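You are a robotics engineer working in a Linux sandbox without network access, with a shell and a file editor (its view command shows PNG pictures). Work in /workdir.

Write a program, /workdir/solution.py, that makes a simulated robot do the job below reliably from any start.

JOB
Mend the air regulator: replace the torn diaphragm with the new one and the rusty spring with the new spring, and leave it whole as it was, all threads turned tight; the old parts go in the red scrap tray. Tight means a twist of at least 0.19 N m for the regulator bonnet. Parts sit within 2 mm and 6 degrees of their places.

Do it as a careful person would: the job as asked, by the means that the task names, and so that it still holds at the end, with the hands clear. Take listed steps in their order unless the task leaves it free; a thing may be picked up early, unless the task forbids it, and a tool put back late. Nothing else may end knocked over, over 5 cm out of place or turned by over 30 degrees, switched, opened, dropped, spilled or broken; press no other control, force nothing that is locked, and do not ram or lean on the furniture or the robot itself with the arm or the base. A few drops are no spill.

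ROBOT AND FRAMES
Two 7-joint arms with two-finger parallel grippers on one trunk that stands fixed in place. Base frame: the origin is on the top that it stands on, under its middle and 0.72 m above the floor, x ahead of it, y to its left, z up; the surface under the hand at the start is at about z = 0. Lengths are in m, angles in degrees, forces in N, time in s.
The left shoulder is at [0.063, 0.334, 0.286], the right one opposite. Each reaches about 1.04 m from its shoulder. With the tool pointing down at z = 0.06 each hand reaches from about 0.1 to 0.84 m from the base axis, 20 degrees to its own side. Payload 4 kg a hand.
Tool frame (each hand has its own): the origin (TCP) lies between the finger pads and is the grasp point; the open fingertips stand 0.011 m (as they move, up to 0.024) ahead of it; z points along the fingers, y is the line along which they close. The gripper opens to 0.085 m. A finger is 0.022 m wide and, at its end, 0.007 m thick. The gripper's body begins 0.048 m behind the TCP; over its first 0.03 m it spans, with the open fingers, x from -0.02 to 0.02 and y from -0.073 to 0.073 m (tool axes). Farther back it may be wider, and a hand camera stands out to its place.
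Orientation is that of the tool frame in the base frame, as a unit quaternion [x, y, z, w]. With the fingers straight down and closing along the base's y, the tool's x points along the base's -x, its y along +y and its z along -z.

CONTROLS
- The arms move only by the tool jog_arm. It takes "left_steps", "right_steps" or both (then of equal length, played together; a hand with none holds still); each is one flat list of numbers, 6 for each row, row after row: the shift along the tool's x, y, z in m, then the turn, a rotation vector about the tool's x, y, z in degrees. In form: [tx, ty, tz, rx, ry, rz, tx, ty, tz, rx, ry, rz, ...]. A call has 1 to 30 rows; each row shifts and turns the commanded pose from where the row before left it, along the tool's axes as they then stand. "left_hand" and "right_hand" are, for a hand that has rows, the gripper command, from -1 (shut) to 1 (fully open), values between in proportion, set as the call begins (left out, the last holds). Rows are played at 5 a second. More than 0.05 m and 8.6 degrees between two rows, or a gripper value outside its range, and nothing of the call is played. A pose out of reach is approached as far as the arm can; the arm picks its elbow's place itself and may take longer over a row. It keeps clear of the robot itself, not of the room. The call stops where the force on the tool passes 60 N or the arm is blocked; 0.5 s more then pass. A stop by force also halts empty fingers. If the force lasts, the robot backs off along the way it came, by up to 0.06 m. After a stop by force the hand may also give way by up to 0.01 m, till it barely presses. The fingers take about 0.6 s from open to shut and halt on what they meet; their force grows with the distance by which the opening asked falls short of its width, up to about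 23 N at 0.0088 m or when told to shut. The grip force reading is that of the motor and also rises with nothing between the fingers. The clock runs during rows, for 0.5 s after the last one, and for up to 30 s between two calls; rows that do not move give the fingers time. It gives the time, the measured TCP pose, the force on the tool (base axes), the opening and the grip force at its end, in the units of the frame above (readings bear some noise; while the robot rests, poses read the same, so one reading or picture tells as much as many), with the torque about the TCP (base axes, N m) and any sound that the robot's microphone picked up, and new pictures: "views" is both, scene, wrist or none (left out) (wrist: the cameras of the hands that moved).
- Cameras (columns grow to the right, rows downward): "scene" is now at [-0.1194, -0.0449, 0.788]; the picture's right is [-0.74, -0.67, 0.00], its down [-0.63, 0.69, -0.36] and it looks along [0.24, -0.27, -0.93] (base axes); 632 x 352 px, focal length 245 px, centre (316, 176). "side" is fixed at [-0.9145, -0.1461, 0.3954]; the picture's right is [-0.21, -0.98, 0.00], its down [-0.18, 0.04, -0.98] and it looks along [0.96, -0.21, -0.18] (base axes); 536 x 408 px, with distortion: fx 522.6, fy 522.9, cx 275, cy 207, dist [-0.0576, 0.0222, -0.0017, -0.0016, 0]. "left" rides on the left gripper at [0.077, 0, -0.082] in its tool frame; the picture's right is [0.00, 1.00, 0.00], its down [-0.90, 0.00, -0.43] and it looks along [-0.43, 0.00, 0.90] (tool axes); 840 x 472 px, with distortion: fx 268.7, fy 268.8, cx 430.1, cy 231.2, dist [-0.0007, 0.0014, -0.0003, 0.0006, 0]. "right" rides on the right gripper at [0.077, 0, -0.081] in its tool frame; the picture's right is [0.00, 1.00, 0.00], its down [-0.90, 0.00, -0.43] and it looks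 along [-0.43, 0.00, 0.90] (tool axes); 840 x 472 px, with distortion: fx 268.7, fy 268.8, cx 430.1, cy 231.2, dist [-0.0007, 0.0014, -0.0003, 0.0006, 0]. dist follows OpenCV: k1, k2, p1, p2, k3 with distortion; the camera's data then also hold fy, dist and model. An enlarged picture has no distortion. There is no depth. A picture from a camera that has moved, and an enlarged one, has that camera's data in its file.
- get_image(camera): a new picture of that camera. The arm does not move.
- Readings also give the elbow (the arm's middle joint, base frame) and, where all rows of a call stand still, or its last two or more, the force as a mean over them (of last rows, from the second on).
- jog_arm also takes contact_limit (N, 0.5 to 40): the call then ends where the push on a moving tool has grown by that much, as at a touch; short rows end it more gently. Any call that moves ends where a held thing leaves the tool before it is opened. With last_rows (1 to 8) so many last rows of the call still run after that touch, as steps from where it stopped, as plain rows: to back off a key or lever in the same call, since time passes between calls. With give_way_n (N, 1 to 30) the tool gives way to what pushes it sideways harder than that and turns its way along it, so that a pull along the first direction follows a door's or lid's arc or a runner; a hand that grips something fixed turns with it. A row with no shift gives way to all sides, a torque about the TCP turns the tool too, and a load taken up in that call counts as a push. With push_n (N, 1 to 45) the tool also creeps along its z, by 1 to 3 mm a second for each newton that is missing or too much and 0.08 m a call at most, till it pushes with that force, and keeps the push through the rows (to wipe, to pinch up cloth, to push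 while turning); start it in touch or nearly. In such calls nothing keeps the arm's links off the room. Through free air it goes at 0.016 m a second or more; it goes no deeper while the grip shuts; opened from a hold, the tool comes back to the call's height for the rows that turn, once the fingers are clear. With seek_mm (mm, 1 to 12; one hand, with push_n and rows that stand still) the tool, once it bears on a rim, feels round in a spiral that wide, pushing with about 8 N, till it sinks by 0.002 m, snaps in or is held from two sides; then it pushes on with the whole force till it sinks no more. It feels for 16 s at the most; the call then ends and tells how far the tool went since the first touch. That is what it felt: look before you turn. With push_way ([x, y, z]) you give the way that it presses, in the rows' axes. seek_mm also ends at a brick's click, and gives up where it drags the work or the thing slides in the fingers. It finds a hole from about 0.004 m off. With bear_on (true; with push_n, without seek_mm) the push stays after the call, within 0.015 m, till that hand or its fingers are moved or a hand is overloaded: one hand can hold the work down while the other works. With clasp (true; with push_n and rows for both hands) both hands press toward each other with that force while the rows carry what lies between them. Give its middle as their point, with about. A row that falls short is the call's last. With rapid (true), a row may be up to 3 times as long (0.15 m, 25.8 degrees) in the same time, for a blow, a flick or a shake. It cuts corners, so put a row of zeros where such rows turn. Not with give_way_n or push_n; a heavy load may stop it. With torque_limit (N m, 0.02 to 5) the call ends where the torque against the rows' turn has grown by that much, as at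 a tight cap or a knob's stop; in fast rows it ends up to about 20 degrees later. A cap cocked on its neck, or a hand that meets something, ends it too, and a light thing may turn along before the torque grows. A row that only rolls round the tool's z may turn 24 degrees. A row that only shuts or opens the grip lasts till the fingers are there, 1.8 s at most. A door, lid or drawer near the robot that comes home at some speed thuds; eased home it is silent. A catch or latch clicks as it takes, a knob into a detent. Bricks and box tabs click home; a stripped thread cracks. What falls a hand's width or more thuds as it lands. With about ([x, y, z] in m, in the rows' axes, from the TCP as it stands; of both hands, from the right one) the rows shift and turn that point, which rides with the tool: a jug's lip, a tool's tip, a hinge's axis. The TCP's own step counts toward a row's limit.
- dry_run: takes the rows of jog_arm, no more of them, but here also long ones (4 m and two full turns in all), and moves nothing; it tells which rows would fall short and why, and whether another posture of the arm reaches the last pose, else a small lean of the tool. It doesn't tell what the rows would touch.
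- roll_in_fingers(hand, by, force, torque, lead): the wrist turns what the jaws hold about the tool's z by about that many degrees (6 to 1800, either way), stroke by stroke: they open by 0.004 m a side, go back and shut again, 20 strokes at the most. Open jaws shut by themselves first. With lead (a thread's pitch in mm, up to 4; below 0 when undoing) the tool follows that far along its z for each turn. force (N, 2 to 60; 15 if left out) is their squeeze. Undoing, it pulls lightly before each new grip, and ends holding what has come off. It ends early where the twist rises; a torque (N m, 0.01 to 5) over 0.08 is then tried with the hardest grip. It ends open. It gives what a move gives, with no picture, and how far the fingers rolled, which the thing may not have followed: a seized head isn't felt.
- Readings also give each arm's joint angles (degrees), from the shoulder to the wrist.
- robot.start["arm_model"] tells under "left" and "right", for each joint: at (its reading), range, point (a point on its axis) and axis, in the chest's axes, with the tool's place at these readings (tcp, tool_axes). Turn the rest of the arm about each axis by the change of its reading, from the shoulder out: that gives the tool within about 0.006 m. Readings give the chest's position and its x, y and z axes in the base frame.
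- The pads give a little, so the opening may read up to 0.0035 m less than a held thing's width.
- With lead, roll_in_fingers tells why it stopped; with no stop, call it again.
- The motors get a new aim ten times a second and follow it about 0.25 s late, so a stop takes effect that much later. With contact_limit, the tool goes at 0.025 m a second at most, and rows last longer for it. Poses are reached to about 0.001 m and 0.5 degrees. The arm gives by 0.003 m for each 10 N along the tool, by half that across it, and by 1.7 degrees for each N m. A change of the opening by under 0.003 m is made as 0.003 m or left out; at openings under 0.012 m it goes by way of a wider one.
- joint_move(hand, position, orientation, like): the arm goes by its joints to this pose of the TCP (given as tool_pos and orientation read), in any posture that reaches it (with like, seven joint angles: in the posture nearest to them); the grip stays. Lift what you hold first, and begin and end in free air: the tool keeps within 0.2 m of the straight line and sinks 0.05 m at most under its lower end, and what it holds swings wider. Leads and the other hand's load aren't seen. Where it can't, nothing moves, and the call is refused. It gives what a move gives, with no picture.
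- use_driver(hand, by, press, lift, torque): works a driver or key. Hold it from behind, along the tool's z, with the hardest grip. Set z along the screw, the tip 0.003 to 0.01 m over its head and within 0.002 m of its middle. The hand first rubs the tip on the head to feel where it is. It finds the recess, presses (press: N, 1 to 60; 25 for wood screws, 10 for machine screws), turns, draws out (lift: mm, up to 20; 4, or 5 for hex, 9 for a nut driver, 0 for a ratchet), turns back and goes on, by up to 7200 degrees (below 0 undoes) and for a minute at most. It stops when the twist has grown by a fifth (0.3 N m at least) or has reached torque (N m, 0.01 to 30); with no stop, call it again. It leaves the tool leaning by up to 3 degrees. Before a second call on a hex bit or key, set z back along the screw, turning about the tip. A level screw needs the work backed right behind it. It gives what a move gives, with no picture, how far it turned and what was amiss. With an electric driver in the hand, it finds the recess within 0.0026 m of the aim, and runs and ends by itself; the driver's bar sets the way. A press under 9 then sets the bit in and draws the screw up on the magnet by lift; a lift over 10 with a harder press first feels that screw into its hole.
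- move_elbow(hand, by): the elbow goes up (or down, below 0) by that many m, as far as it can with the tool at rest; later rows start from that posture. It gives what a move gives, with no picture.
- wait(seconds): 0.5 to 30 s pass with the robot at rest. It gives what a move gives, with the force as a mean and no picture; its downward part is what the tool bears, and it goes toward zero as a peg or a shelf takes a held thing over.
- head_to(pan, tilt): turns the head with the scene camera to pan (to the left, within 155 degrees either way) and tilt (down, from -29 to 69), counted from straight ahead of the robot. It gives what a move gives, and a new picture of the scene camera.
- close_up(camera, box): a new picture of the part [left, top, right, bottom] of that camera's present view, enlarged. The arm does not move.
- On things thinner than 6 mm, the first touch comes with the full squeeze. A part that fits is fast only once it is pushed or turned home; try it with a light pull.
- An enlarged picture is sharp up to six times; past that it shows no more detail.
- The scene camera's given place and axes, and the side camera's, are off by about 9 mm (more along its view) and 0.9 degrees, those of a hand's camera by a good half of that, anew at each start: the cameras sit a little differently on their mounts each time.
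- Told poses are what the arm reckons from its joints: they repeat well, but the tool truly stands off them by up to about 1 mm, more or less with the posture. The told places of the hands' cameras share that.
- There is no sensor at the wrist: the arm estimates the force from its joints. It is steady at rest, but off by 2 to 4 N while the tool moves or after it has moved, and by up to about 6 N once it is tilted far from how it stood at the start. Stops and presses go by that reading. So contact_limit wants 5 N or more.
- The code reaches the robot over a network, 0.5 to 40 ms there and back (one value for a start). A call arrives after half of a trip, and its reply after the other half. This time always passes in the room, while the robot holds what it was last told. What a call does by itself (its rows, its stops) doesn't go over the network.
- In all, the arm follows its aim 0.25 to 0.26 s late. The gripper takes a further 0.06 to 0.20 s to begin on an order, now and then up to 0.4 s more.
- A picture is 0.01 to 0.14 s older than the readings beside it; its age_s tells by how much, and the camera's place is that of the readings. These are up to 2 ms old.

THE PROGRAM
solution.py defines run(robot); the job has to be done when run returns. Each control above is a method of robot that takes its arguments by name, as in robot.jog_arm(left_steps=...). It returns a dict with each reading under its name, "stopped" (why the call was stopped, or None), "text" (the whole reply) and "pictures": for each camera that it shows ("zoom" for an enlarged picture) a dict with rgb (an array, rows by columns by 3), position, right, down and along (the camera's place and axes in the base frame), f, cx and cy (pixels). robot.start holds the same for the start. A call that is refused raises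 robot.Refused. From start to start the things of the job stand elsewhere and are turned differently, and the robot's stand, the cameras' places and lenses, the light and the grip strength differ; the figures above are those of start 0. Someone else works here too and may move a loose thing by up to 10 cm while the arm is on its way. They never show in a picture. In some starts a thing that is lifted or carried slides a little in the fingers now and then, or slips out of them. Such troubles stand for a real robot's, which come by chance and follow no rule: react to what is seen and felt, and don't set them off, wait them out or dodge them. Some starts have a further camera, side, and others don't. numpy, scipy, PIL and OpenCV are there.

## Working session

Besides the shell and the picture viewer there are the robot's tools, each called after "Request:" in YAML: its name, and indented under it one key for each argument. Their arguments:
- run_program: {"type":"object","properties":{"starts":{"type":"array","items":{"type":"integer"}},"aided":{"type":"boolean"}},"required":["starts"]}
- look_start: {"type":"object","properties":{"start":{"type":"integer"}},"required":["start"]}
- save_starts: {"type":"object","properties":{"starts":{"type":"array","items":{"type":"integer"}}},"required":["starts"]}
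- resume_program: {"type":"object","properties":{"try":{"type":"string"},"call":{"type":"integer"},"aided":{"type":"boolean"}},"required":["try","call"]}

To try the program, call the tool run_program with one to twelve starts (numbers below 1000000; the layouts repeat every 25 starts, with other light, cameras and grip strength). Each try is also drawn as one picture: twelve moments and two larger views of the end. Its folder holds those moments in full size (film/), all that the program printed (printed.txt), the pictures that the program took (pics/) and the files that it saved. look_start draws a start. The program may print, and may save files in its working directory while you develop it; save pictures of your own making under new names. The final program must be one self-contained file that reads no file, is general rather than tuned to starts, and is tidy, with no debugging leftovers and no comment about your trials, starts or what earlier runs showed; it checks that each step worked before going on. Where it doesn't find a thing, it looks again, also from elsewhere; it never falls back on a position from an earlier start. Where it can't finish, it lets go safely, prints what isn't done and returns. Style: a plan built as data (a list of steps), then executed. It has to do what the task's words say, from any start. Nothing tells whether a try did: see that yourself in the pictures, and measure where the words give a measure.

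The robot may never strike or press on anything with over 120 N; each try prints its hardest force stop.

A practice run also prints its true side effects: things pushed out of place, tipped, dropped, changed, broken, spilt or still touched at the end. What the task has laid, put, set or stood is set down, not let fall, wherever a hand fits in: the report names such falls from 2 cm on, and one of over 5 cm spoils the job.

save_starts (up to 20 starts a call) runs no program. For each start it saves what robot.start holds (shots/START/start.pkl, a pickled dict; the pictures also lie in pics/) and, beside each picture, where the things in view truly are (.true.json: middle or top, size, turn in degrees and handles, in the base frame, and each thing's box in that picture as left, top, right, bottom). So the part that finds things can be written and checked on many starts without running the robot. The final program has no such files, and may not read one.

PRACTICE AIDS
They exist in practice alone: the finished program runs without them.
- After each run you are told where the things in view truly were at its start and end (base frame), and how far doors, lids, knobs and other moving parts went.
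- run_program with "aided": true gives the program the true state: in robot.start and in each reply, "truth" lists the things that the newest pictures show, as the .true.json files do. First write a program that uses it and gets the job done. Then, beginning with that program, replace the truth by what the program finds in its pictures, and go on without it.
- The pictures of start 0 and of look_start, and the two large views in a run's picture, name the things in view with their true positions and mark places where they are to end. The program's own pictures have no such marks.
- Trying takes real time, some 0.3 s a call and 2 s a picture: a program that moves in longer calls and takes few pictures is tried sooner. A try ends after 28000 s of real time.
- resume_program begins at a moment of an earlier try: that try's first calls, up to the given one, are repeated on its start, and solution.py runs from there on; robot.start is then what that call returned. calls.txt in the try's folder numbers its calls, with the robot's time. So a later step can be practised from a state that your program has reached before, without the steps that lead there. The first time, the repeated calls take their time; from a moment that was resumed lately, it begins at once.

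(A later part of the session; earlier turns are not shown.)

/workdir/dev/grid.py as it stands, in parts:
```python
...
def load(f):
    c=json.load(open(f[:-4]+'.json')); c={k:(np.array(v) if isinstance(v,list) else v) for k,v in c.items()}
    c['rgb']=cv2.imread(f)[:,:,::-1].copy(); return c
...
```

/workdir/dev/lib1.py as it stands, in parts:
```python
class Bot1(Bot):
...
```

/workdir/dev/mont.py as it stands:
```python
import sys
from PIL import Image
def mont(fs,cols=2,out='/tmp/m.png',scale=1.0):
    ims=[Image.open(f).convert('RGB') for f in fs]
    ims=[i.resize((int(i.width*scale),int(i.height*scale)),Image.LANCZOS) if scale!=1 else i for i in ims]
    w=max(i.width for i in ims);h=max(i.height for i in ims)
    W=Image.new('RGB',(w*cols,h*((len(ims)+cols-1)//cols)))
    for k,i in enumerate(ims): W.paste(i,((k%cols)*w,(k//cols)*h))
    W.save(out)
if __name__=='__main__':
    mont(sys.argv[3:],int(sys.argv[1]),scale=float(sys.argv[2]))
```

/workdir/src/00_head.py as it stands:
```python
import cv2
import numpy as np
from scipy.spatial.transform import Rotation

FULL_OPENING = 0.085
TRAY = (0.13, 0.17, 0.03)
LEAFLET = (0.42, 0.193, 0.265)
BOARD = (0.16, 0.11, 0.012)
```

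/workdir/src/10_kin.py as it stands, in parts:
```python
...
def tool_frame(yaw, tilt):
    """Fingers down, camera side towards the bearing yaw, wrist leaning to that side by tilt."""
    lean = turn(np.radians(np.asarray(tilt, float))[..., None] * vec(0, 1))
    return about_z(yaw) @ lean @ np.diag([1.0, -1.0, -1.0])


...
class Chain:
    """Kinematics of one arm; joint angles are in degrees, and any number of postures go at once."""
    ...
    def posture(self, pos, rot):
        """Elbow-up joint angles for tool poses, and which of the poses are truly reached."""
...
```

```bash
cd /workdir && cat > dev/e9.py <<'E'
def run(robot):
    b=Bot1(robot); ch={h:Chain(robot.start,h) for h in ('left','right')}
    def jm(h,p,yaw,tilt=0,tag=''):
        R=tool_frame(yaw,tilt); q,ok=ch[h].posture(np.array([p],float),R[None]); t0=b.last['time_s']; q0=np.array(b.last[h+'_joint angles'])
        print('--',tag,h,p,yaw,tilt,q[0].round(1),ok,'maxdq',abs(q[0]-q0).max().round(1))
        try:
            r=b.jm(h,p,R,q[0]); print('    dt',round(r['time_s']-t0,1))
        except robot.Refused as e: print('    REFUSED',e)
    jm('left',[0.34,-0.124,0.30],180,0,'above leaflet')
    jm('left',[0.095,-0.209,0.20],120,0,'hover R')
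    jm('left',[0.095,-0.209,0.16],120,0,'lower')
    jm('left',[0.095,-0.209,0.20],60,0,'yaw')
    jm('left',[0.19,-0.1,0.10],120,0,'bench')
    jm('left',[0.19,-0.1,0.04],120,0,'bench low')
    jm('left',[0.19,-0.1,0.02],120,0,'bench lower')
    jm('left',[0.19,-0.1,0.10],120,0,'bench')
    jm('left',[0.50,0.0,0.10],120,0,'behind the leaflet')
    jm('left',[0.45,0.0,0.36],120,0,'up')
    jm('left',[0.33,-0.13,0.10],120,0,'in leaflet')
E
cat src/00_head.py src/10_kin.py dev/lib0.py dev/lib1.py dev/e9.py > solution.py
```

```text
(no output)
```

Request:
run_program:
  starts: [6]
  aided: true

```text
start 6: the program ran to its end; ended at 62 s after 11 calls; force stops 0; side effects: none; picture: runs/015_start6/film.png
truly, at the start (base frame, m): new diaphragm middle [0.164, -0.334, 0.009], turned 120.0 degrees; new spring middle [0.133, -0.155, 0.017], turned 180.0 degrees; regulator bonnet middle [0.095, -0.209, 0.094], turned -45.0 degrees; scrap top [0.302, -0.457, 0.004], turned -67.0 degrees; regulator leaflet middle [0.341, -0.124, 0.133], turned -52.0 degrees; red scrap tray middle [0.302, -0.457, 0.015], turned -67.0 degrees
truly, at the end (base frame, m): new diaphragm middle [0.164, -0.334, 0.009], turned 120.0 degrees; new spring middle [0.133, -0.155, 0.017], turned 180.0 degrees; regulator bonnet middle [0.095, -0.209, 0.094], turned -45.0 degrees; scrap top [0.302, -0.457, 0.004], turned -67.0 degrees; regulator leaflet middle [0.487, 0.013, 0.133], turned -45.0 degrees; red scrap tray middle [0.302, -0.457, 0.015], turned -67.0 degrees
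 left [0.19, -0.1, 0.1] 120 0 [ 73.   33.5   0.  102.8  -0.   43.7 167. ] [ True] maxdq 312.5
[joint_move ] t=37.0 left p=[ 0.1903 -0.0996  0.1   ] z=[-0.001  -0.0017 -1.    ] yaw=120.0 F=[0.8, -2.0, 1.4] T=[0.23, 0.16, -0.08] w=0.0852 g=0.0 q=[69.7, 33.6, -4.7, 102.9, 3.7, 43.6, 163.7]  
    dt 16.3
-- bench low left [0.19, -0.1, 0.04] 120 0 [ 73.   40.    0.  105.3  -0.   34.7 167. ] [ True] maxdq 8.9
[joint_move ] t=38.2 left p=[ 0.1896 -0.1004  0.041 ] z=[ 0.0017 -0.001  -1.    ] yaw=119.9 F=[-0.3, -2.1, 3.6] T=[0.32, -0.02, 0.05] w=0.0859 g=0.1 q=[70.9, 40.0, -3.4, 105.2, 4.1, 34.8, 163.3]  
    dt 1.2
-- bench lower left [0.19, -0.1, 0.02] 120 0 [ 73.   42.4   0.  105.8  -0.   31.8 167. ] [ True] maxdq 4.1
[joint_move ] t=39.0 left p=[ 0.1901 -0.1     0.0205] z=[ 0.001   0.0017 -1.    ] yaw=120.0 F=[-0.9, -0.8, 3.5] T=[0.1, 0.13, 0.05] w=0.0856 g=0.0 q=[70.7, 42.5, -3.5, 105.7, 4.6, 32.0, 162.8]  
    dt 0.8
-- bench left [0.19, -0.1, 0.1] 120 0 [ 73.   33.5   0.  102.8  -0.   43.7 167. ] [ True] maxdq 11.7
[joint_move ] t=40.3 left p=[ 0.1904 -0.1002  0.1005] z=[-0.0003 -0.0045 -1.    ] yaw=120.0 F=[1.7, -1.4, 0.4] T=[0.24, 0.27, 0.01] w=0.0852 g=0.1 q=[70.4, 33.5, -3.7, 102.9, 2.8, 43.5, 164.5]  
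    dt 1.3
-- behind the leaflet left [0.5, 0.0, 0.1] 120 0 [  36.7   43.9    0.    80.8   -0.    55.2 -156.7] [ True] maxdq 321.2
[joint_move ] t=56.4 left p=[ 0.4642 -0.065   0.1205] z=[-0.0009 -0.0638 -0.998 ] yaw=114.0 F=[-2.2, -2.3, 5.3] T=[0.38, -0.12, -0.19] w=0.0859 g=0.0 q=[44.4, 42.6, 3.0, 79.3, -5.7, 55.9, -153.1]  stopped (left hand): the arm was blocked (hand on something outside); the commanded pose is now the measured one
      ['stops so far: 1', 'stopped (left hand): the arm was blocked (hand on something outside); the commanded pose is now the measured one']
    dt 16.1
-- up left [0.45, 0.0, 0.36] 120 0 [  40.1   27.9    0.    60.    -0.    92.1 -160.1] [ True] maxdq 36.2
[joint_move ] t=58.9 left p=[0.4498 0.0005 0.3608] z=[-0.001  -0.0017 -1.    ] yaw=119.9 F=[-0.7, -0.8, 0.8] T=[0.18, -0.03, 0.1] w=0.0852 g=0.0 q=[40.8, 27.8, 1.4, 59.9, -0.7, 92.3, -159.5]  
      ['stops so far: 1']
    dt 2.5
-- in leaflet left [0.33, -0.13, 0.1] 120 0 [  59.4   42.1    0.    84.8   -0.    53.1 -179.4] [ True] maxdq 39.2
[joint_move ] t=61.6 left p=[ 0.33   -0.13    0.0998] z=[ 0.0003  0.0045 -1.    ] yaw=120.0 F=[0.0, 0.3, 0.3] T=[-0.01, 0.03, 0.08] w=0.0852 g=0.0 q=[63.5, 42.2, 6.9, 84.7, -5.6, 53.7, -175.1]  
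      ['stops so far: 1']
    dt 2.7
```

```bash
cd /workdir && python3 dev/mont.py 3 0.7 $(ls runs/012_start3/pics/*zoom*.png | tail -n +13 | head -9)
```

```text
(no output)
```

View /tmp/m.png

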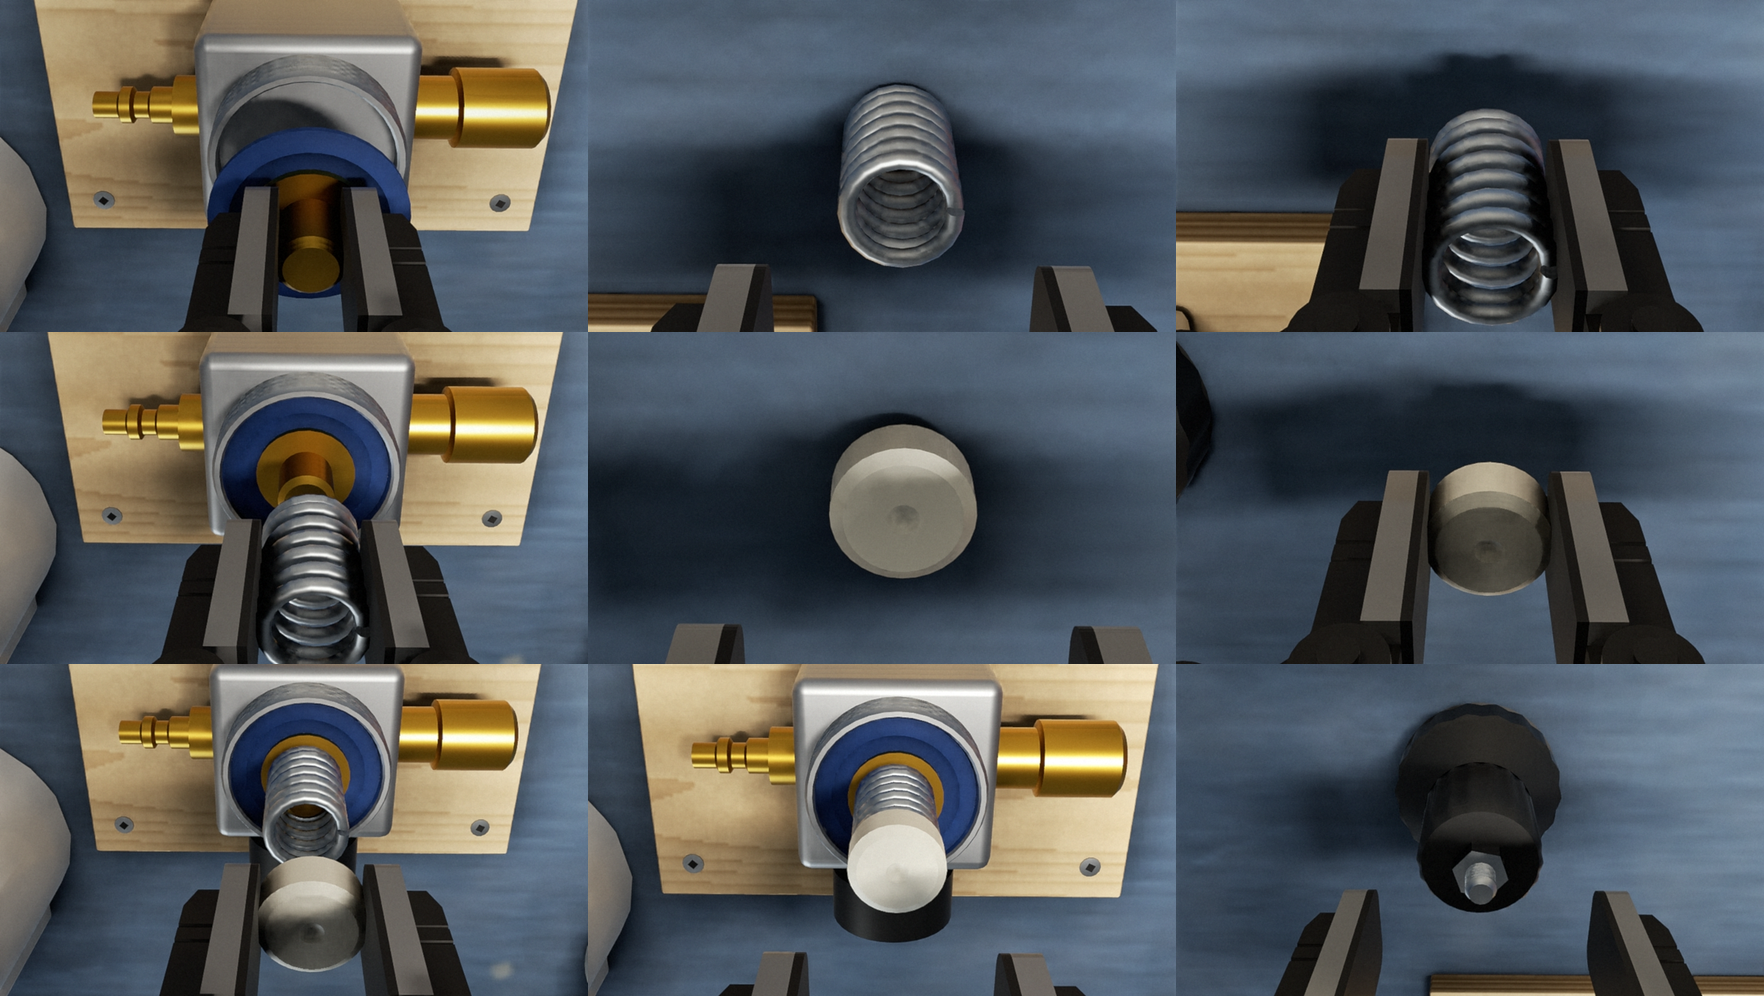

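```bash
cd /workdir && cat > dev/e10.py <<'E'
import json
def zoom_on(robot,cam,pic,pts):
    d=np.array(pts)-pic['position']; z=d@pic['along']
    uv=np.c_[pic['cx']+pic['f']*(d@pic['right'])/z,pic['cy']+pic['f']*(d@pic['down'])/z]
    size=np.array(pic['rgb'].shape[1::-1]); lo,hi=uv.min(0),uv.max(0)
    s=size*np.clip(((hi-lo)/size).max(),1/6,1); c=np.clip((lo+hi-s)/2,0,size-s)
    return robot.close_up(camera=cam,box=[int(v) for v in np.r_[c,c+s]])
def run(robot):
    out={}
    r=robot.head_to(pan=0,tilt=69); pic=r['pictures']['scene']; out['head']=dict(pic); out['truth']=r['truth']+robot.start['truth']
    out['tiles']=[]
    for x in (0.02,0.28):
        for y in (-0.28,0.28):
            z=zoom_on(robot,'scene',pic,[(x-0.15,y-0.3,0),(x+0.15,y+0.3,0),(x-0.15,y+0.3,0)]); out['tiles'].append(dict(z['pictures']['zoom']))
    out['fingers']=[]
    for w in (0.085,0.05,0.022):
        r=robot.jog_arm(left_steps=[0]*6,right_steps=[0]*6,left_hand=w/0.085*2-1,right_hand=w/0.085*2-1)
        r=robot.wait(seconds=0.5)
        for h in ('left','right'):
            p=np.array(r[h+'_tool_pos']); R=Rotation.from_quat(r[h+'_orientation']).as_matrix()
            pts=[p+R@[x,y,z] for x in (-0.015,0.02) for y in (-w/2-0.02,w/2+0.02) for z in (-0.03,0.03)]
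            z=zoom_on(robot,h,robot.start['pictures'][h],pts)
            out['fingers'].append(dict(hand=h,asked=w,width=r[h+'_width'],pos=p,rot=R,pic=dict(z['pictures']['zoom'])))
    out['reading']={k:v for k,v in r.items() if k not in('pictures','truth')}
    pickle.dump(out,open('survey.pkl','wb'))
    print(r['time_s'])
E
cat src/00_head.py src/10_kin.py dev/lib0.py dev/e10.py > solution.py
```

```text
(no output)
```

Request:
run_program:
  starts: [0,1,2,3,4,5,6,7,8,9,10,11]
  aided: true

```text
start 0: the program ran to its end; ended at 8 s after 17 calls; force stops 0; side effects: none; picture: runs/016_start0/film.png
truly, at the start (base frame, m): new diaphragm middle [0.167, -0.399, 0.009], turned -72.0 degrees; new spring middle [0.194, -0.158, 0.017], turned 166.0 degrees; regulator bonnet middle [0.095, -0.209, 0.094], turned -45.0 degrees; scrap top [0.287, -0.499, 0.004], turned -28.0 degrees; regulator leaflet middle [0.347, -0.06, 0.133], turned -30.0 degrees; red scrap tray middle [0.287, -0.499, 0.015], turned -28.0 degrees
truly, at the end (base frame, m): new diaphragm middle [0.167, -0.399, 0.009], turned -72.0 degrees; new spring middle [0.194, -0.158, 0.017], turned 166.0 degrees; regulator bonnet middle [0.095, -0.209, 0.094], turned -45.0 degrees; scrap top [0.287, -0.499, 0.004], turned -28.0 degrees; regulator leaflet middle [0.347, -0.06, 0.133], turned -30.0 degrees; red scrap tray middle [0.287, -0.499, 0.015], turned -28.0 degrees
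7.6

start 1: the program ran to its end; ended at 8 s after 17 calls; force stops 0; side effects: none; picture: runs/016_start1/film.png
truly, at the start (base frame, m): new diaphragm middle [0.172, 0.01, 0.009], turned 39.0 degrees; new spring middle [0.239, -0.121, 0.017], turned 103.0 degrees; regulator bonnet middle [0.08, -0.085, 0.094], turned 90.0 degrees; scrap top [0.08, 0.174, 0.004], turned 116.0 degrees
truly, at the end (base frame, m): new diaphragm middle [0.172, 0.01, 0.009], turned 39.0 degrees; new spring middle [0.239, -0.121, 0.017], turned 103.0 degrees; regulator bonnet middle [0.08, -0.085, 0.094], turned 90.0 degrees; scrap top [0.08, 0.174, 0.004], turned 116.0 degrees
7.5

start 2: the program ran to its end; ended at 8 s after 17 calls; force stops 0; side effects: none; picture: runs/016_start2/film.png
truly, at the start (base frame, m): new diaphragm middle [0.223, -0.311, 0.009], turned 133.0 degrees; new spring middle [0.129, -0.13, 0.017], turned 3.0 degrees; regulator bonnet middle [0.095, -0.209, 0.094], turned -45.0 degrees; scrap top [0.343, -0.444, 0.004], turned -54.0 degrees; regulator leaflet middle [0.425, -0.129, 0.133], turned -26.0 degrees; red scrap tray middle [0.343, -0.444, 0.015], turned -54.0 degrees
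truly, at the end (base frame, m): new diaphragm middle [0.223, -0.311, 0.009], turned 133.0 degrees; new spring middle [0.129, -0.13, 0.017], turned 3.0 degrees; regulator bonnet middle [0.095, -0.209, 0.094], turned -45.0 degrees; scrap top [0.343, -0.444, 0.004], turned -54.0 degrees; regulator leaflet middle [0.425, -0.129, 0.133], turned -26.0 degrees; red scrap tray middle [0.343, -0.444, 0.015], turned -54.0 degrees
7.6

start 3: the program ran to its end; ended at 7 s after 17 calls; force stops 0; side effects: none; picture: runs/016_start3/film.png
truly, at the start (base frame, m): new diaphragm middle [0.094, 0.07, 0.009], turned 48.0 degrees; new spring middle [0.207, 0.083, 0.017], turned -87.0 degrees; regulator bonnet middle [0.12, 0.185, 0.094], turned -90.0 degrees; scrap top [0.177, -0.088, 0.004], turned -93.0 degrees; regulator leaflet middle [0.482, 0.164, 0.133], turned -85.0 degrees; red scrap tray middle [0.177, -0.088, 0.015], turned -93.0 degrees
truly, at the end (base frame, m): new diaphragm middle [0.094, 0.07, 0.009], turned 48.0 degrees; new spring middle [0.207, 0.083, 0.017], turned -87.0 degrees; regulator bonnet middle [0.12, 0.185, 0.094], turned -90.0 degrees; scrap top [0.177, -0.088, 0.004], turned -93.0 degrees; regulator leaflet middle [0.482, 0.164, 0.133], turned -85.0 degrees; red scrap tray middle [0.177, -0.088, 0.015], turned -93.0 degrees
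7.3

start 4: the program ran to its end; ended at 8 s after 17 calls; force stops 0; side effects: none; picture: runs/016_start4/film.png
truly, at the start (base frame, m): new diaphragm middle [0.186, 0.06, 0.009], turned -6.0 degrees; new spring middle [0.253, 0.007, 0.017], turned -16.0 degrees; regulator bonnet middle [0.08, -0.085, 0.094], turned 90.0 degrees; scrap top [0.034, 0.148, 0.004], turned 74.0 degrees
truly, at the end (base frame, m): new diaphragm middle [0.186, 0.06, 0.009], turned -6.0 degrees; new spring middle [0.253, 0.007, 0.017], turned -16.0 degrees; regulator bonnet middle [0.08, -0.085, 0.094], turned 90.0 degrees; scrap top [0.034, 0.148, 0.004], turned 74.0 degrees
7.6

start 5: the program ran to its end; ended at 8 s after 17 calls; force stops 0; side effects: none; picture: runs/016_start5/film.png
truly, at the start (base frame, m): new diaphragm middle [0.162, -0.384, 0.009], turned 127.0 degrees; new spring middle [0.203, -0.304, 0.017], turned 139.0 degrees; regulator bonnet middle [0.095, -0.209, 0.094], turned -45.0 degrees; scrap top [0.333, -0.42, 0.004], turned -50.0 degrees; regulator leaflet middle [0.381, -0.103, 0.133], turned -53.0 degrees; red scrap tray middle [0.333, -0.42, 0.015], turned -50.0 degrees
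truly, at the end (base frame, m): new diaphragm middle [0.162, -0.384, 0.009], turned 127.0 degrees; new spring middle [0.203, -0.304, 0.017], turned 139.0 degrees; regulator bonnet middle [0.095, -0.209, 0.094], turned -45.0 degrees; scrap top [0.333, -0.42, 0.004], turned -50.0 degrees; regulator leaflet middle [0.381, -0.103, 0.133], turned -53.0 degrees; red scrap tray middle [0.333, -0.42, 0.015], turned -50.0 degrees
7.8

start 6: the program ran to its end; ended at 8 s after 17 calls; force stops 0; side effects: none; picture: runs/016_start6/film.png
truly, at the start (base frame, m): new diaphragm middle [0.164, -0.334, 0.009], turned 120.0 degrees; new spring middle [0.133, -0.155, 0.017], turned 180.0 degrees; regulator bonnet middle [0.095, -0.209, 0.094], turned -45.0 degrees; scrap top [0.302, -0.457, 0.004], turned -67.0 degrees; regulator leaflet middle [0.341, -0.124, 0.133], turned -52.0 degrees; red scrap tray middle [0.302, -0.457, 0.015], turned -67.0 degrees
truly, at the end (base frame, m): new diaphragm middle [0.164, -0.334, 0.009], turned 120.0 degrees; new spring middle [0.133, -0.155, 0.017], turned 180.0 degrees; regulator bonnet middle [0.095, -0.209, 0.094], turned -45.0 degrees; scrap top [0.302, -0.457, 0.004], turned -67.0 degrees; regulator leaflet middle [0.341, -0.124, 0.133], turned -52.0 degrees; red scrap tray middle [0.302, -0.457, 0.015], turned -67.0 degrees
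7.6

start 7: the program ran to its end; ended at 8 s after 17 calls; force stops 0; side effects: none; picture: runs/016_start7/film.png
truly, at the start (base frame, m): new diaphragm middle [0.197, 0.279, 0.009], turned 17.0 degrees; new spring middle [0.24, 0.125, 0.017], turned -35.0 degrees; regulator bonnet middle [0.13, 0.165, 0.094], turned 90.0 degrees; scrap top [0.209, 0.469, 0.004], turned 75.0 degrees; red scrap tray middle [0.209, 0.469, 0.015], turned 75.0 degrees
truly, at the end (base frame, m): new diaphragm middle [0.197, 0.279, 0.009], turned 17.0 degrees; new spring middle [0.24, 0.125, 0.017], turned -35.0 degrees; regulator bonnet middle [0.13, 0.165, 0.094], turned 90.0 degrees; scrap top [0.209, 0.469, 0.004], turned 75.0 degrees; red scrap tray middle [0.209, 0.469, 0.015], turned 75.0 degrees
7.9

start 8: the program ran to its end; ended at 7 s after 17 calls; force stops 0; side effects: none; picture: runs/016_start8/film.png
truly, at the start (base frame, m): new diaphragm middle [0.209, -0.089, 0.009], turned -56.0 degrees; new spring middle [0.166, 0.041, 0.017], turned -59.0 degrees; regulator bonnet middle [0.08, -0.085, 0.094], turned 90.0 degrees; scrap top [0.123, 0.174, 0.004], turned 83.0 degrees
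truly, at the end (base frame, m): new diaphragm middle [0.209, -0.089, 0.009], turned -56.0 degrees; new spring middle [0.166, 0.041, 0.017], turned -59.0 degrees; regulator bonnet middle [0.08, -0.085, 0.094], turned 90.0 degrees; scrap top [0.123, 0.174, 0.004], turned 83.0 degrees
7.4

start 9: the program ran to its end; ended at 8 s after 17 calls; force stops 0; side effects: none; picture: runs/016_start9/film.png
truly, at the start (base frame, m): new diaphragm middle [0.225, -0.124, 0.009], turned 138.0 degrees; new spring middle [0.047, -0.088, 0.017], turned -168.0 degrees; regulator bonnet middle [0.08, -0.185, 0.094], turned 90.0 degrees; scrap top [0.113, 0.14, 0.004], turned 104.0 degrees
truly, at the end (base frame, m): new diaphragm middle [0.225, -0.124, 0.009], turned 138.0 degrees; new spring middle [0.047, -0.088, 0.017], turned -168.0 degrees; regulator bonnet middle [0.08, -0.185, 0.094], turned 90.0 degrees; scrap top [0.113, 0.14, 0.004], turned 104.0 degrees
7.8

start 10: the program ran to its end; ended at 8 s after 17 calls; force stops 0; side effects: none; picture: runs/016_start10/film.png
truly, at the start (base frame, m): new diaphragm middle [0.055, -0.096, 0.009], turned -113.0 degrees; new spring middle [0.271, -0.337, 0.017], turned 97.0 degrees; regulator bonnet middle [0.095, -0.209, 0.094], turned -45.0 degrees; scrap top [0.299, -0.492, 0.004], turned -18.0 degrees; regulator leaflet middle [0.407, -0.053, 0.133], turned -46.0 degrees; red scrap tray middle [0.299, -0.492, 0.015], turned -18.0 degrees
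truly, at the end (base frame, m): new diaphragm middle [0.055, -0.096, 0.009], turned -113.0 degrees; new spring middle [0.271, -0.337, 0.017], turned 97.0 degrees; regulator bonnet middle [0.095, -0.209, 0.094], turned -45.0 degrees; scrap top [0.299, -0.492, 0.004], turned -18.0 degrees; regulator leaflet middle [0.407, -0.053, 0.133], turned -46.0 degrees; red scrap tray middle [0.299, -0.492, 0.015], turned -18.0 degrees
7.8

start 11: the program ran to its end; ended at 7 s after 17 calls; force stops 0; side effects: none; picture: runs/016_start11/film.png
truly, at the start (base frame, m): new diaphragm middle [0.153, -0.029, 0.009], turned 175.0 degrees; new spring middle [0.218, -0.206, 0.017], turned -24.0 degrees; regulator bonnet middle [0.13, -0.185, 0.094], turned 90.0 degrees; scrap top [0.155, 0.146, 0.004], turned 67.0 degrees
truly, at the end (base frame, m): new diaphragm middle [0.153, -0.029, 0.009], turned 175.0 degrees; new spring middle [0.218, -0.206, 0.017], turned -24.0 degrees; regulator bonnet middle [0.13, -0.185, 0.094], turned 90.0 degrees; scrap top [0.155, 0.146, 0.004], turned 67.0 degrees
7.2
```

```bash
cd /workdir; ls -la --time-style=full-iso runs/*/survey.pkl runs/016*/ | head -40
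```

```text
-rw-r--r-- 1 agent agent 10527921 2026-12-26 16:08:06.061346041 +0000 runs/016_start0/survey.pkl
-rw-r--r-- 1 agent agent 10527399 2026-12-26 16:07:40.695418199 +0000 runs/016_start1/survey.pkl
-rw-r--r-- 1 agent agent 10527917 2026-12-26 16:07:42.475301362 +0000 runs/016_start10/survey.pkl
-rw-r--r-- 1 agent agent 10527409 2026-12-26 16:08:13.113346339 +0000 runs/016_start11/survey.pkl
-rw-r--r-- 1 agent agent 10527921 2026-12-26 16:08:13.081565513 +0000 runs/016_start2/survey.pkl
-rw-r--r-- 1 agent agent 10527921 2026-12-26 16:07:36.173344781 +0000 runs/016_start3/survey.pkl
-rw-r--r-- 1 agent agent 10527402 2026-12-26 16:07:06.658589474 +0000 runs/016_start4/survey.pkl
-rw-r--r-- 1 agent agent 10527926 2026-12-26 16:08:09.261346176 +0000 runs/016_start5/survey.pkl
-rw-r--r-- 1 agent agent 10527932 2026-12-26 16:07:40.833344977 +0000 runs/016_start6/survey.pkl
-rw-r--r-- 1 agent agent 10527659 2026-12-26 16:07:04.029343425 +0000 runs/016_start7/survey.pkl
-rw-r--r-- 1 agent agent 10527410 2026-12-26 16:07:07.018439071 +0000 runs/016_start8/survey.pkl
-rw-r--r-- 1 agent agent 10527401 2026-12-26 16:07:07.007298083 +0000 runs/016_start9/survey.pkl

runs/016_start0/:
total 11356
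drwxr-xr-x  4 agent agent     4096 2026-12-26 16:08:15.589346443 +0000 .
drwxr-xr-x 27 agent agent     4096 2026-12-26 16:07:48.745345311 +0000 ..
-rw-r--r--  1 agent agent      281 1970-01-01 00:00:00.000000000 +0000 calls.txt
drwxr-xr-x  2 agent agent     4096 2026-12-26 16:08:15.581346443 +0000 film
-rw-r--r--  1 agent agent  1055847 1970-01-01 00:00:00.000000000 +0000 film.png
drwxr-xr-x  2 agent agent     4096 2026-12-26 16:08:06.041045287 +0000 pics
-rw-r--r--  1 agent agent        4 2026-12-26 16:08:06.061346041 +0000 printed.txt
-rw-r--r--  1 agent agent    13526 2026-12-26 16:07:43.334635616 +0000 solution.py
-rw-r--r--  1 agent agent 10527921 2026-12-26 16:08:06.061346041 +0000 survey.pkl

runs/016_start1/:
total 11352
drwxr-xr-x  4 agent agent     4096 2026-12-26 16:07:50.797345397 +0000 .
drwxr-xr-x 27 agent agent     4096 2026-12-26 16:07:48.745345311 +0000 ..
-rw-r--r--  1 agent agent      281 1970-01-01 00:00:00.000000000 +0000 calls.txt
drwxr-xr-x  2 agent agent     4096 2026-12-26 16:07:50.789345397 +0000 film
-rw-r--r--  1 agent agent  1048896 1970-01-01 00:00:00.000000000 +0000 film.png
drwxr-xr-x  2 agent agent     4096 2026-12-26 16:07:40.680932228 +0000 pics
-rw-r--r--  1 agent agent        4 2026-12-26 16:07:40.695418199 +0000 printed.txt
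-rw-r--r--  1 agent agent    13526 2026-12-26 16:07:12.174420709 +0000 solution.py
-rw-r--r--  1 agent agent 10527399 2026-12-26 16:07:40.695418199 +0000 survey.pkl

runs/016_start10/:
total 11392
drwxr-xr-x  4 agent agent     4096 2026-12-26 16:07:51.665345434 +0000 .
```

Request:
run_program:
  starts: [12,13,14,15,16,17,18,19,20,21,22,23]
  aided: true

```text
start 12: the program ran to its end; ended at 8 s after 17 calls; force stops 0; side effects: none; picture: runs/017_start12/film.png
truly, at the start (base frame, m): new diaphragm middle [0.097, 0.08, 0.009], turned -110.0 degrees; new spring middle [0.188, -0.056, 0.017], turned 113.0 degrees; regulator bonnet middle [0.03, -0.135, 0.094], turned 90.0 degrees; scrap top [0.062, 0.202, 0.004], turned 91.0 degrees
truly, at the end (base frame, m): new diaphragm middle [0.097, 0.08, 0.009], turned -110.0 degrees; new spring middle [0.188, -0.056, 0.017], turned 113.0 degrees; regulator bonnet middle [0.03, -0.135, 0.094], turned 90.0 degrees; scrap top [0.062, 0.202, 0.004], turned 91.0 degrees
7.5

start 13: the program ran to its end; ended at 9 s after 17 calls; force stops 0; side effects: none; picture: runs/017_start13/film.png
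truly, at the start (base frame, m): new diaphragm middle [0.198, -0.334, 0.009], turned 107.0 degrees; new spring middle [0.228, -0.208, 0.017], turned 26.0 degrees; regulator bonnet middle [0.095, -0.209, 0.094], turned -45.0 degrees; scrap top [0.318, -0.389, 0.004], turned -42.0 degrees; regulator leaflet middle [0.377, -0.152, 0.133], turned -46.0 degrees; red scrap tray middle [0.318, -0.389, 0.015], turned -42.0 degrees
truly, at the end (base frame, m): new diaphragm middle [0.198, -0.334, 0.009], turned 107.0 degrees; new spring middle [0.228, -0.208, 0.017], turned 26.0 degrees; regulator bonnet middle [0.095, -0.209, 0.094], turned -45.0 degrees; scrap top [0.318, -0.389, 0.004], turned -42.0 degrees; regulator leaflet middle [0.377, -0.152, 0.133], turned -46.0 degrees; red scrap tray middle [0.318, -0.389, 0.015], turned -42.0 degrees
8.5

start 14: the program ran to its end; ended at 8 s after 17 calls; force stops 0; side effects: none; picture: runs/017_start14/film.png
truly, at the start (base frame, m): new diaphragm middle [0.167, -0.324, 0.009], turned 171.0 degrees; new spring middle [0.036, -0.113, 0.017], turned -140.0 degrees; regulator bonnet middle [0.095, -0.209, 0.094], turned -45.0 degrees; scrap top [0.294, -0.453, 0.004], turned -42.0 degrees; regulator leaflet middle [0.31, -0.023, 0.133], turned -50.0 degrees; red scrap tray middle [0.294, -0.453, 0.015], turned -42.0 degrees
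truly, at the end (base frame, m): new diaphragm middle [0.167, -0.324, 0.009], turned 171.0 degrees; new spring middle [0.036, -0.113, 0.017], turned -140.0 degrees; regulator bonnet middle [0.095, -0.209, 0.094], turned -45.0 degrees; scrap top [0.294, -0.453, 0.004], turned -42.0 degrees; regulator leaflet middle [0.31, -0.023, 0.133], turned -50.0 degrees; red scrap tray middle [0.294, -0.453, 0.015], turned -42.0 degrees
7.7

start 15: the program ran to its end; ended at 8 s after 17 calls; force stops 0; side effects: none; picture: runs/017_start15/film.png
truly, at the start (base frame, m): new diaphragm middle [0.166, -0.339, 0.009], turned -67.0 degrees; new spring middle [0.222, -0.235, 0.017], turned -43.0 degrees; regulator bonnet middle [0.095, -0.209, 0.094], turned -45.0 degrees; scrap top [0.31, -0.399, 0.004], turned -31.0 degrees; regulator leaflet middle [0.431, -0.082, 0.133], turned -59.0 degrees; red scrap tray middle [0.31, -0.399, 0.015], turned -31.0 degrees
truly, at the end (base frame, m): new diaphragm middle [0.166, -0.339, 0.009], turned -67.0 degrees; new spring middle [0.222, -0.235, 0.017], turned -43.0 degrees; regulator bonnet middle [0.095, -0.209, 0.094], turned -45.0 degrees; scrap top [0.31, -0.399, 0.004], turned -31.0 degrees; regulator leaflet middle [0.431, -0.082, 0.133], turned -59.0 degrees; red scrap tray middle [0.31, -0.399, 0.015], turned -31.0 degrees
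7.8

start 16: the program ran to its end; ended at 7 s after 17 calls; force stops 0; side effects: none; picture: runs/017_start16/film.png
truly, at the start (base frame, m): new diaphragm middle [0.249, 0.3, 0.009], turned 60.0 degrees; new spring middle [0.213, 0.23, 0.017], turned 134.0 degrees; regulator bonnet middle [0.13, 0.165, 0.094], turned 90.0 degrees; scrap top [0.202, 0.472, 0.004], turned 113.0 degrees; red scrap tray middle [0.202, 0.472, 0.015], turned 113.0 degrees
truly, at the end (base frame, m): new diaphragm middle [0.249, 0.3, 0.009], turned 60.0 degrees; new spring middle [0.213, 0.23, 0.017], turned 134.0 degrees; regulator bonnet middle [0.13, 0.165, 0.094], turned 90.0 degrees; scrap top [0.202, 0.472, 0.004], turned 113.0 degrees; red scrap tray middle [0.202, 0.472, 0.015], turned 113.0 degrees
7.4

start 17: the program ran to its end; ended at 8 s after 17 calls; force stops 0; side effects: none; picture: runs/017_start17/film.png
truly, at the start (base frame, m): new diaphragm middle [0.163, -0.209, 0.009], turned -40.0 degrees; new spring middle [0.003, -0.259, 0.017], turned 97.0 degrees; regulator bonnet middle [0.025, -0.138, 0.094], turned -45.0 degrees; scrap top [0.225, -0.369, 0.004], turned -60.0 degrees; regulator leaflet middle [0.221, 0.061, 0.133], turned -33.0 degrees; red scrap tray middle [0.225, -0.369, 0.015], turned -60.0 degrees
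truly, at the end (base frame, m): new diaphragm middle [0.163, -0.209, 0.009], turned -40.0 degrees; new spring middle [0.003, -0.259, 0.017], turned 97.0 degrees; regulator bonnet middle [0.025, -0.138, 0.094], turned -45.0 degrees; scrap top [0.225, -0.369, 0.004], turned -60.0 degrees; regulator leaflet middle [0.221, 0.061, 0.133], turned -33.0 degrees; red scrap tray middle [0.225, -0.369, 0.015], turned -60.0 degrees
7.8

start 18: the program ran to its end; ended at 8 s after 17 calls; force stops 0; side effects: none; picture: runs/017_start18/film.png
truly, at the start (base frame, m): new diaphragm middle [0.183, -0.05, 0.009], turned 68.0 degrees; new spring middle [0.12, 0.02, 0.017], turned 25.0 degrees; regulator bonnet middle [0.08, -0.185, 0.094], turned 90.0 degrees; scrap top [0.023, 0.148, 0.004], turned 94.0 degrees
truly, at the end (base frame, m): new diaphragm middle [0.183, -0.05, 0.009], turned 68.0 degrees; new spring middle [0.12, 0.02, 0.017], turned 25.0 degrees; regulator bonnet middle [0.08, -0.185, 0.094], turned 90.0 degrees; scrap top [0.023, 0.148, 0.004], turned 94.0 degrees
7.6

start 19: the program ran to its end; ended at 7 s after 17 calls; force stops 0; side effects: none; picture: runs/017_start19/film.png
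truly, at the start (base frame, m): new diaphragm middle [0.168, 0.02, 0.009], turned -25.0 degrees; new spring middle [0.172, -0.057, 0.017], turned -19.0 degrees; regulator bonnet middle [0.08, -0.085, 0.094], turned 90.0 degrees; scrap top [0.076, 0.154, 0.004], turned 75.0 degrees
truly, at the end (base frame, m): new diaphragm middle [0.168, 0.02, 0.009], turned -25.0 degrees; new spring middle [0.172, -0.057, 0.017], turned -19.0 degrees; regulator bonnet middle [0.08, -0.085, 0.094], turned 90.0 degrees; scrap top [0.076, 0.154, 0.004], turned 75.0 degrees
7.2

start 20: the program ran to its end; ended at 8 s after 17 calls; force stops 0; side effects: none; picture: runs/017_start20/film.png
truly, at the start (base frame, m): new diaphragm middle [0.215, -0.032, 0.009], turned -159.0 degrees; new spring middle [0.117, 0.031, 0.017], turned -99.0 degrees; regulator bonnet middle [0.08, -0.085, 0.094], turned 90.0 degrees; scrap top [0.079, 0.167, 0.004], turned 64.0 degrees
truly, at the end (base frame, m): new diaphragm middle [0.215, -0.032, 0.009], turned -159.0 degrees; new spring middle [0.117, 0.031, 0.017], turned -99.0 degrees; regulator bonnet middle [0.08, -0.085, 0.094], turned 90.0 degrees; scrap top [0.079, 0.167, 0.004], turned 64.0 degrees
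7.8

start 21: the program ran to its end; ended at 7 s after 17 calls; force stops 0; side effects: none; picture: runs/017_start21/film.png
truly, at the start (base frame, m): new diaphragm middle [0.13, -0.066, 0.009], turned -165.0 degrees; new spring middle [0.161, -0.144, 0.017], turned -166.0 degrees; regulator bonnet middle [0.03, -0.135, 0.094], turned 90.0 degrees; scrap top [0.09, 0.174, 0.004], turned 112.0 degrees
truly, at the end (base frame, m): new diaphragm middle [0.13, -0.066, 0.009], turned -165.0 degrees; new spring middle [0.161, -0.144, 0.017], turned -166.0 degrees; regulator bonnet middle [0.03, -0.135, 0.094], turned 90.0 degrees; scrap top [0.09, 0.174, 0.004], turned 112.0 degrees
7.4

start 22: the program ran to its end; ended at 7 s after 17 calls; force stops 0; side effects: none; picture: runs/017_start22/film.png
truly, at the start (base frame, m): new diaphragm middle [0.252, 0.005, 0.009], turned -103.0 degrees; new spring middle [0.031, -0.11, 0.017], turned 53.0 degrees; regulator bonnet middle [0.13, -0.035, 0.094], turned 90.0 degrees; scrap top [0.162, 0.161, 0.004], turned -6.0 degrees; red scrap tray middle [0.162, 0.161, 0.015], turned -6.0 degrees
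truly, at the end (base frame, m): new diaphragm middle [0.252, 0.005, 0.009], turned -103.0 degrees; new spring middle [0.031, -0.11, 0.017], turned 53.0 degrees; regulator bonnet middle [0.13, -0.035, 0.094], turned 90.0 degrees; scrap top [0.162, 0.161, 0.004], turned -6.0 degrees; red scrap tray middle [0.162, 0.161, 0.015], turned -6.0 degrees
7.3

start 23: the program ran to its end; ended at 7 s after 17 calls; force stops 0; side effects: none; picture: runs/017_start23/film.png
truly, at the start (base frame, m): new diaphragm middle [0.092, -0.102, 0.009], turned -155.0 degrees; new spring middle [0.234, -0.158, 0.017], turned 79.0 degrees; regulator bonnet middle [0.095, -0.209, 0.094], turned -45.0 degrees; scrap top [0.278, -0.474, 0.004], turned -48.0 degrees; regulator leaflet middle [0.36, -0.075, 0.133], turned -49.0 degrees; red scrap tray middle [0.278, -0.474, 0.015], turned -48.0 degrees
truly, at the end (base frame, m): new diaphragm middle [0.092, -0.102, 0.009], turned -155.0 degrees; new spring middle [0.234, -0.158, 0.017], turned 79.0 degrees; regulator bonnet middle [0.095, -0.209, 0.094], turned -45.0 degrees; scrap top [0.278, -0.474, 0.004], turned -48.0 degrees; regulator leaflet middle [0.36, -0.075, 0.133], turned -49.0 degrees; red scrap tray middle [0.278, -0.474, 0.015], turned -48.0 degrees
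7.5
```

Request:
run_program:
  starts: [24]
  aided: true

```text
start 24: the program ran to its end; ended at 7 s after 17 calls; force stops 0; side effects: none; picture: runs/018_start24/film.png
truly, at the start (base frame, m): new diaphragm middle [0.184, -0.47, 0.009], turned 129.0 degrees; new spring middle [0.192, -0.113, 0.017], turned 37.0 degrees; regulator bonnet middle [0.095, -0.209, 0.094], turned -45.0 degrees; scrap top [0.374, -0.401, 0.004], turned -58.0 degrees; regulator leaflet middle [0.419, -0.046, 0.133], turned -48.0 degrees; red scrap tray middle [0.374, -0.401, 0.015], turned -58.0 degrees
truly, at the end (base frame, m): new diaphragm middle [0.184, -0.47, 0.009], turned 129.0 degrees; new spring middle [0.192, -0.113, 0.017], turned 37.0 degrees; regulator bonnet middle [0.095, -0.209, 0.094], turned -45.0 degrees; scrap top [0.374, -0.401, 0.004], turned -58.0 degrees; regulator leaflet middle [0.419, -0.046, 0.133], turned -48.0 degrees; red scrap tray middle [0.374, -0.401, 0.015], turned -58.0 degrees
7.4
```

```bash
cd /workdir && mkdir -p data && for d in runs/01[678]_start*; do s=${d##*start}; cp $d/survey.pkl data/survey$s.pkl; done; python3 - <<'E'
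import pickle,cv2,numpy as np
ims=[]
for s in (0,1,3,7,9,12,17,22,16):
    d=pickle.load(open(f'data/survey{s}.pkl','rb')); im=d['head']['rgb'].copy(); cv2.putText(im,str(s),(5,20),0,0.7,(255,255,0),2); ims.append(im)
cv2.imwrite('/tmp/m.png',np.vstack([np.hstack(ims[i:i+3]) for i in (0,3,6)])[:,:,::-1])
E
```

```text
(no output)
```

View /tmp/m.png

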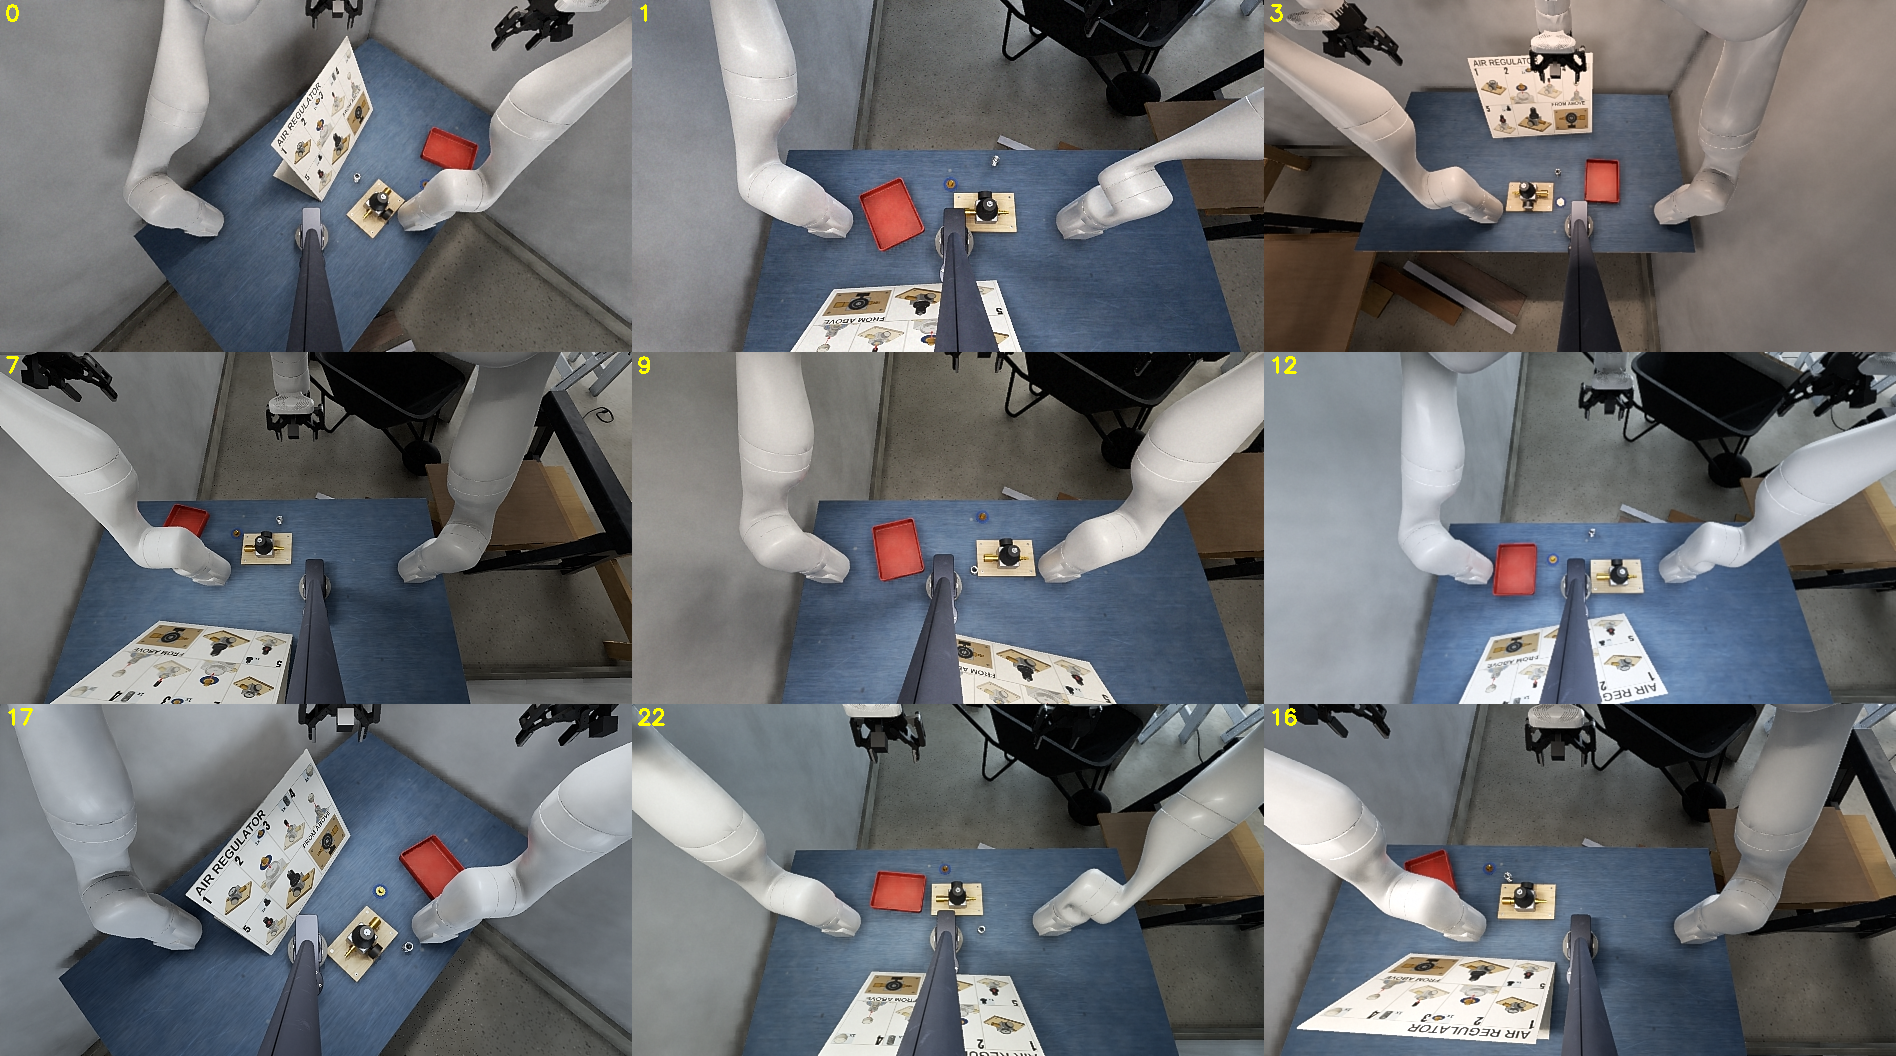

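```bash
cd /workdir && python3 - <<'E'
import pickle,cv2,numpy as np
ims=[]
for s,k in ((0,0),(3,1),(7,1)):
    d=pickle.load(open(f'data/survey{s}.pkl','rb'))
    for f in d['fingers'][k::2]:
        ims.append(cv2.resize(f['pic']['rgb'],None,fx=0.75,fy=0.75,interpolation=cv2.INTER_AREA)); print(s,f['hand'],f['asked'],f['width'],f['pic']['f'])
cv2.imwrite('/tmp/m.png',np.vstack([np.hstack(ims[i:i+3]) for i in (0,3,6)])[:,:,::-1])
E
```

```text
0 left 0.085 0.0853 477.4
0 left 0.05 0.0504 663.7
0 left 0.022 0.0225 694.3
3 right 0.085 0.0851 468.5
3 right 0.05 0.0501 650.4
3 right 0.022 0.0221 683.9
7 right 0.085 0.0852 474.4
7 right 0.05 0.05 658.0
7 right 0.022 0.022 685.8
```

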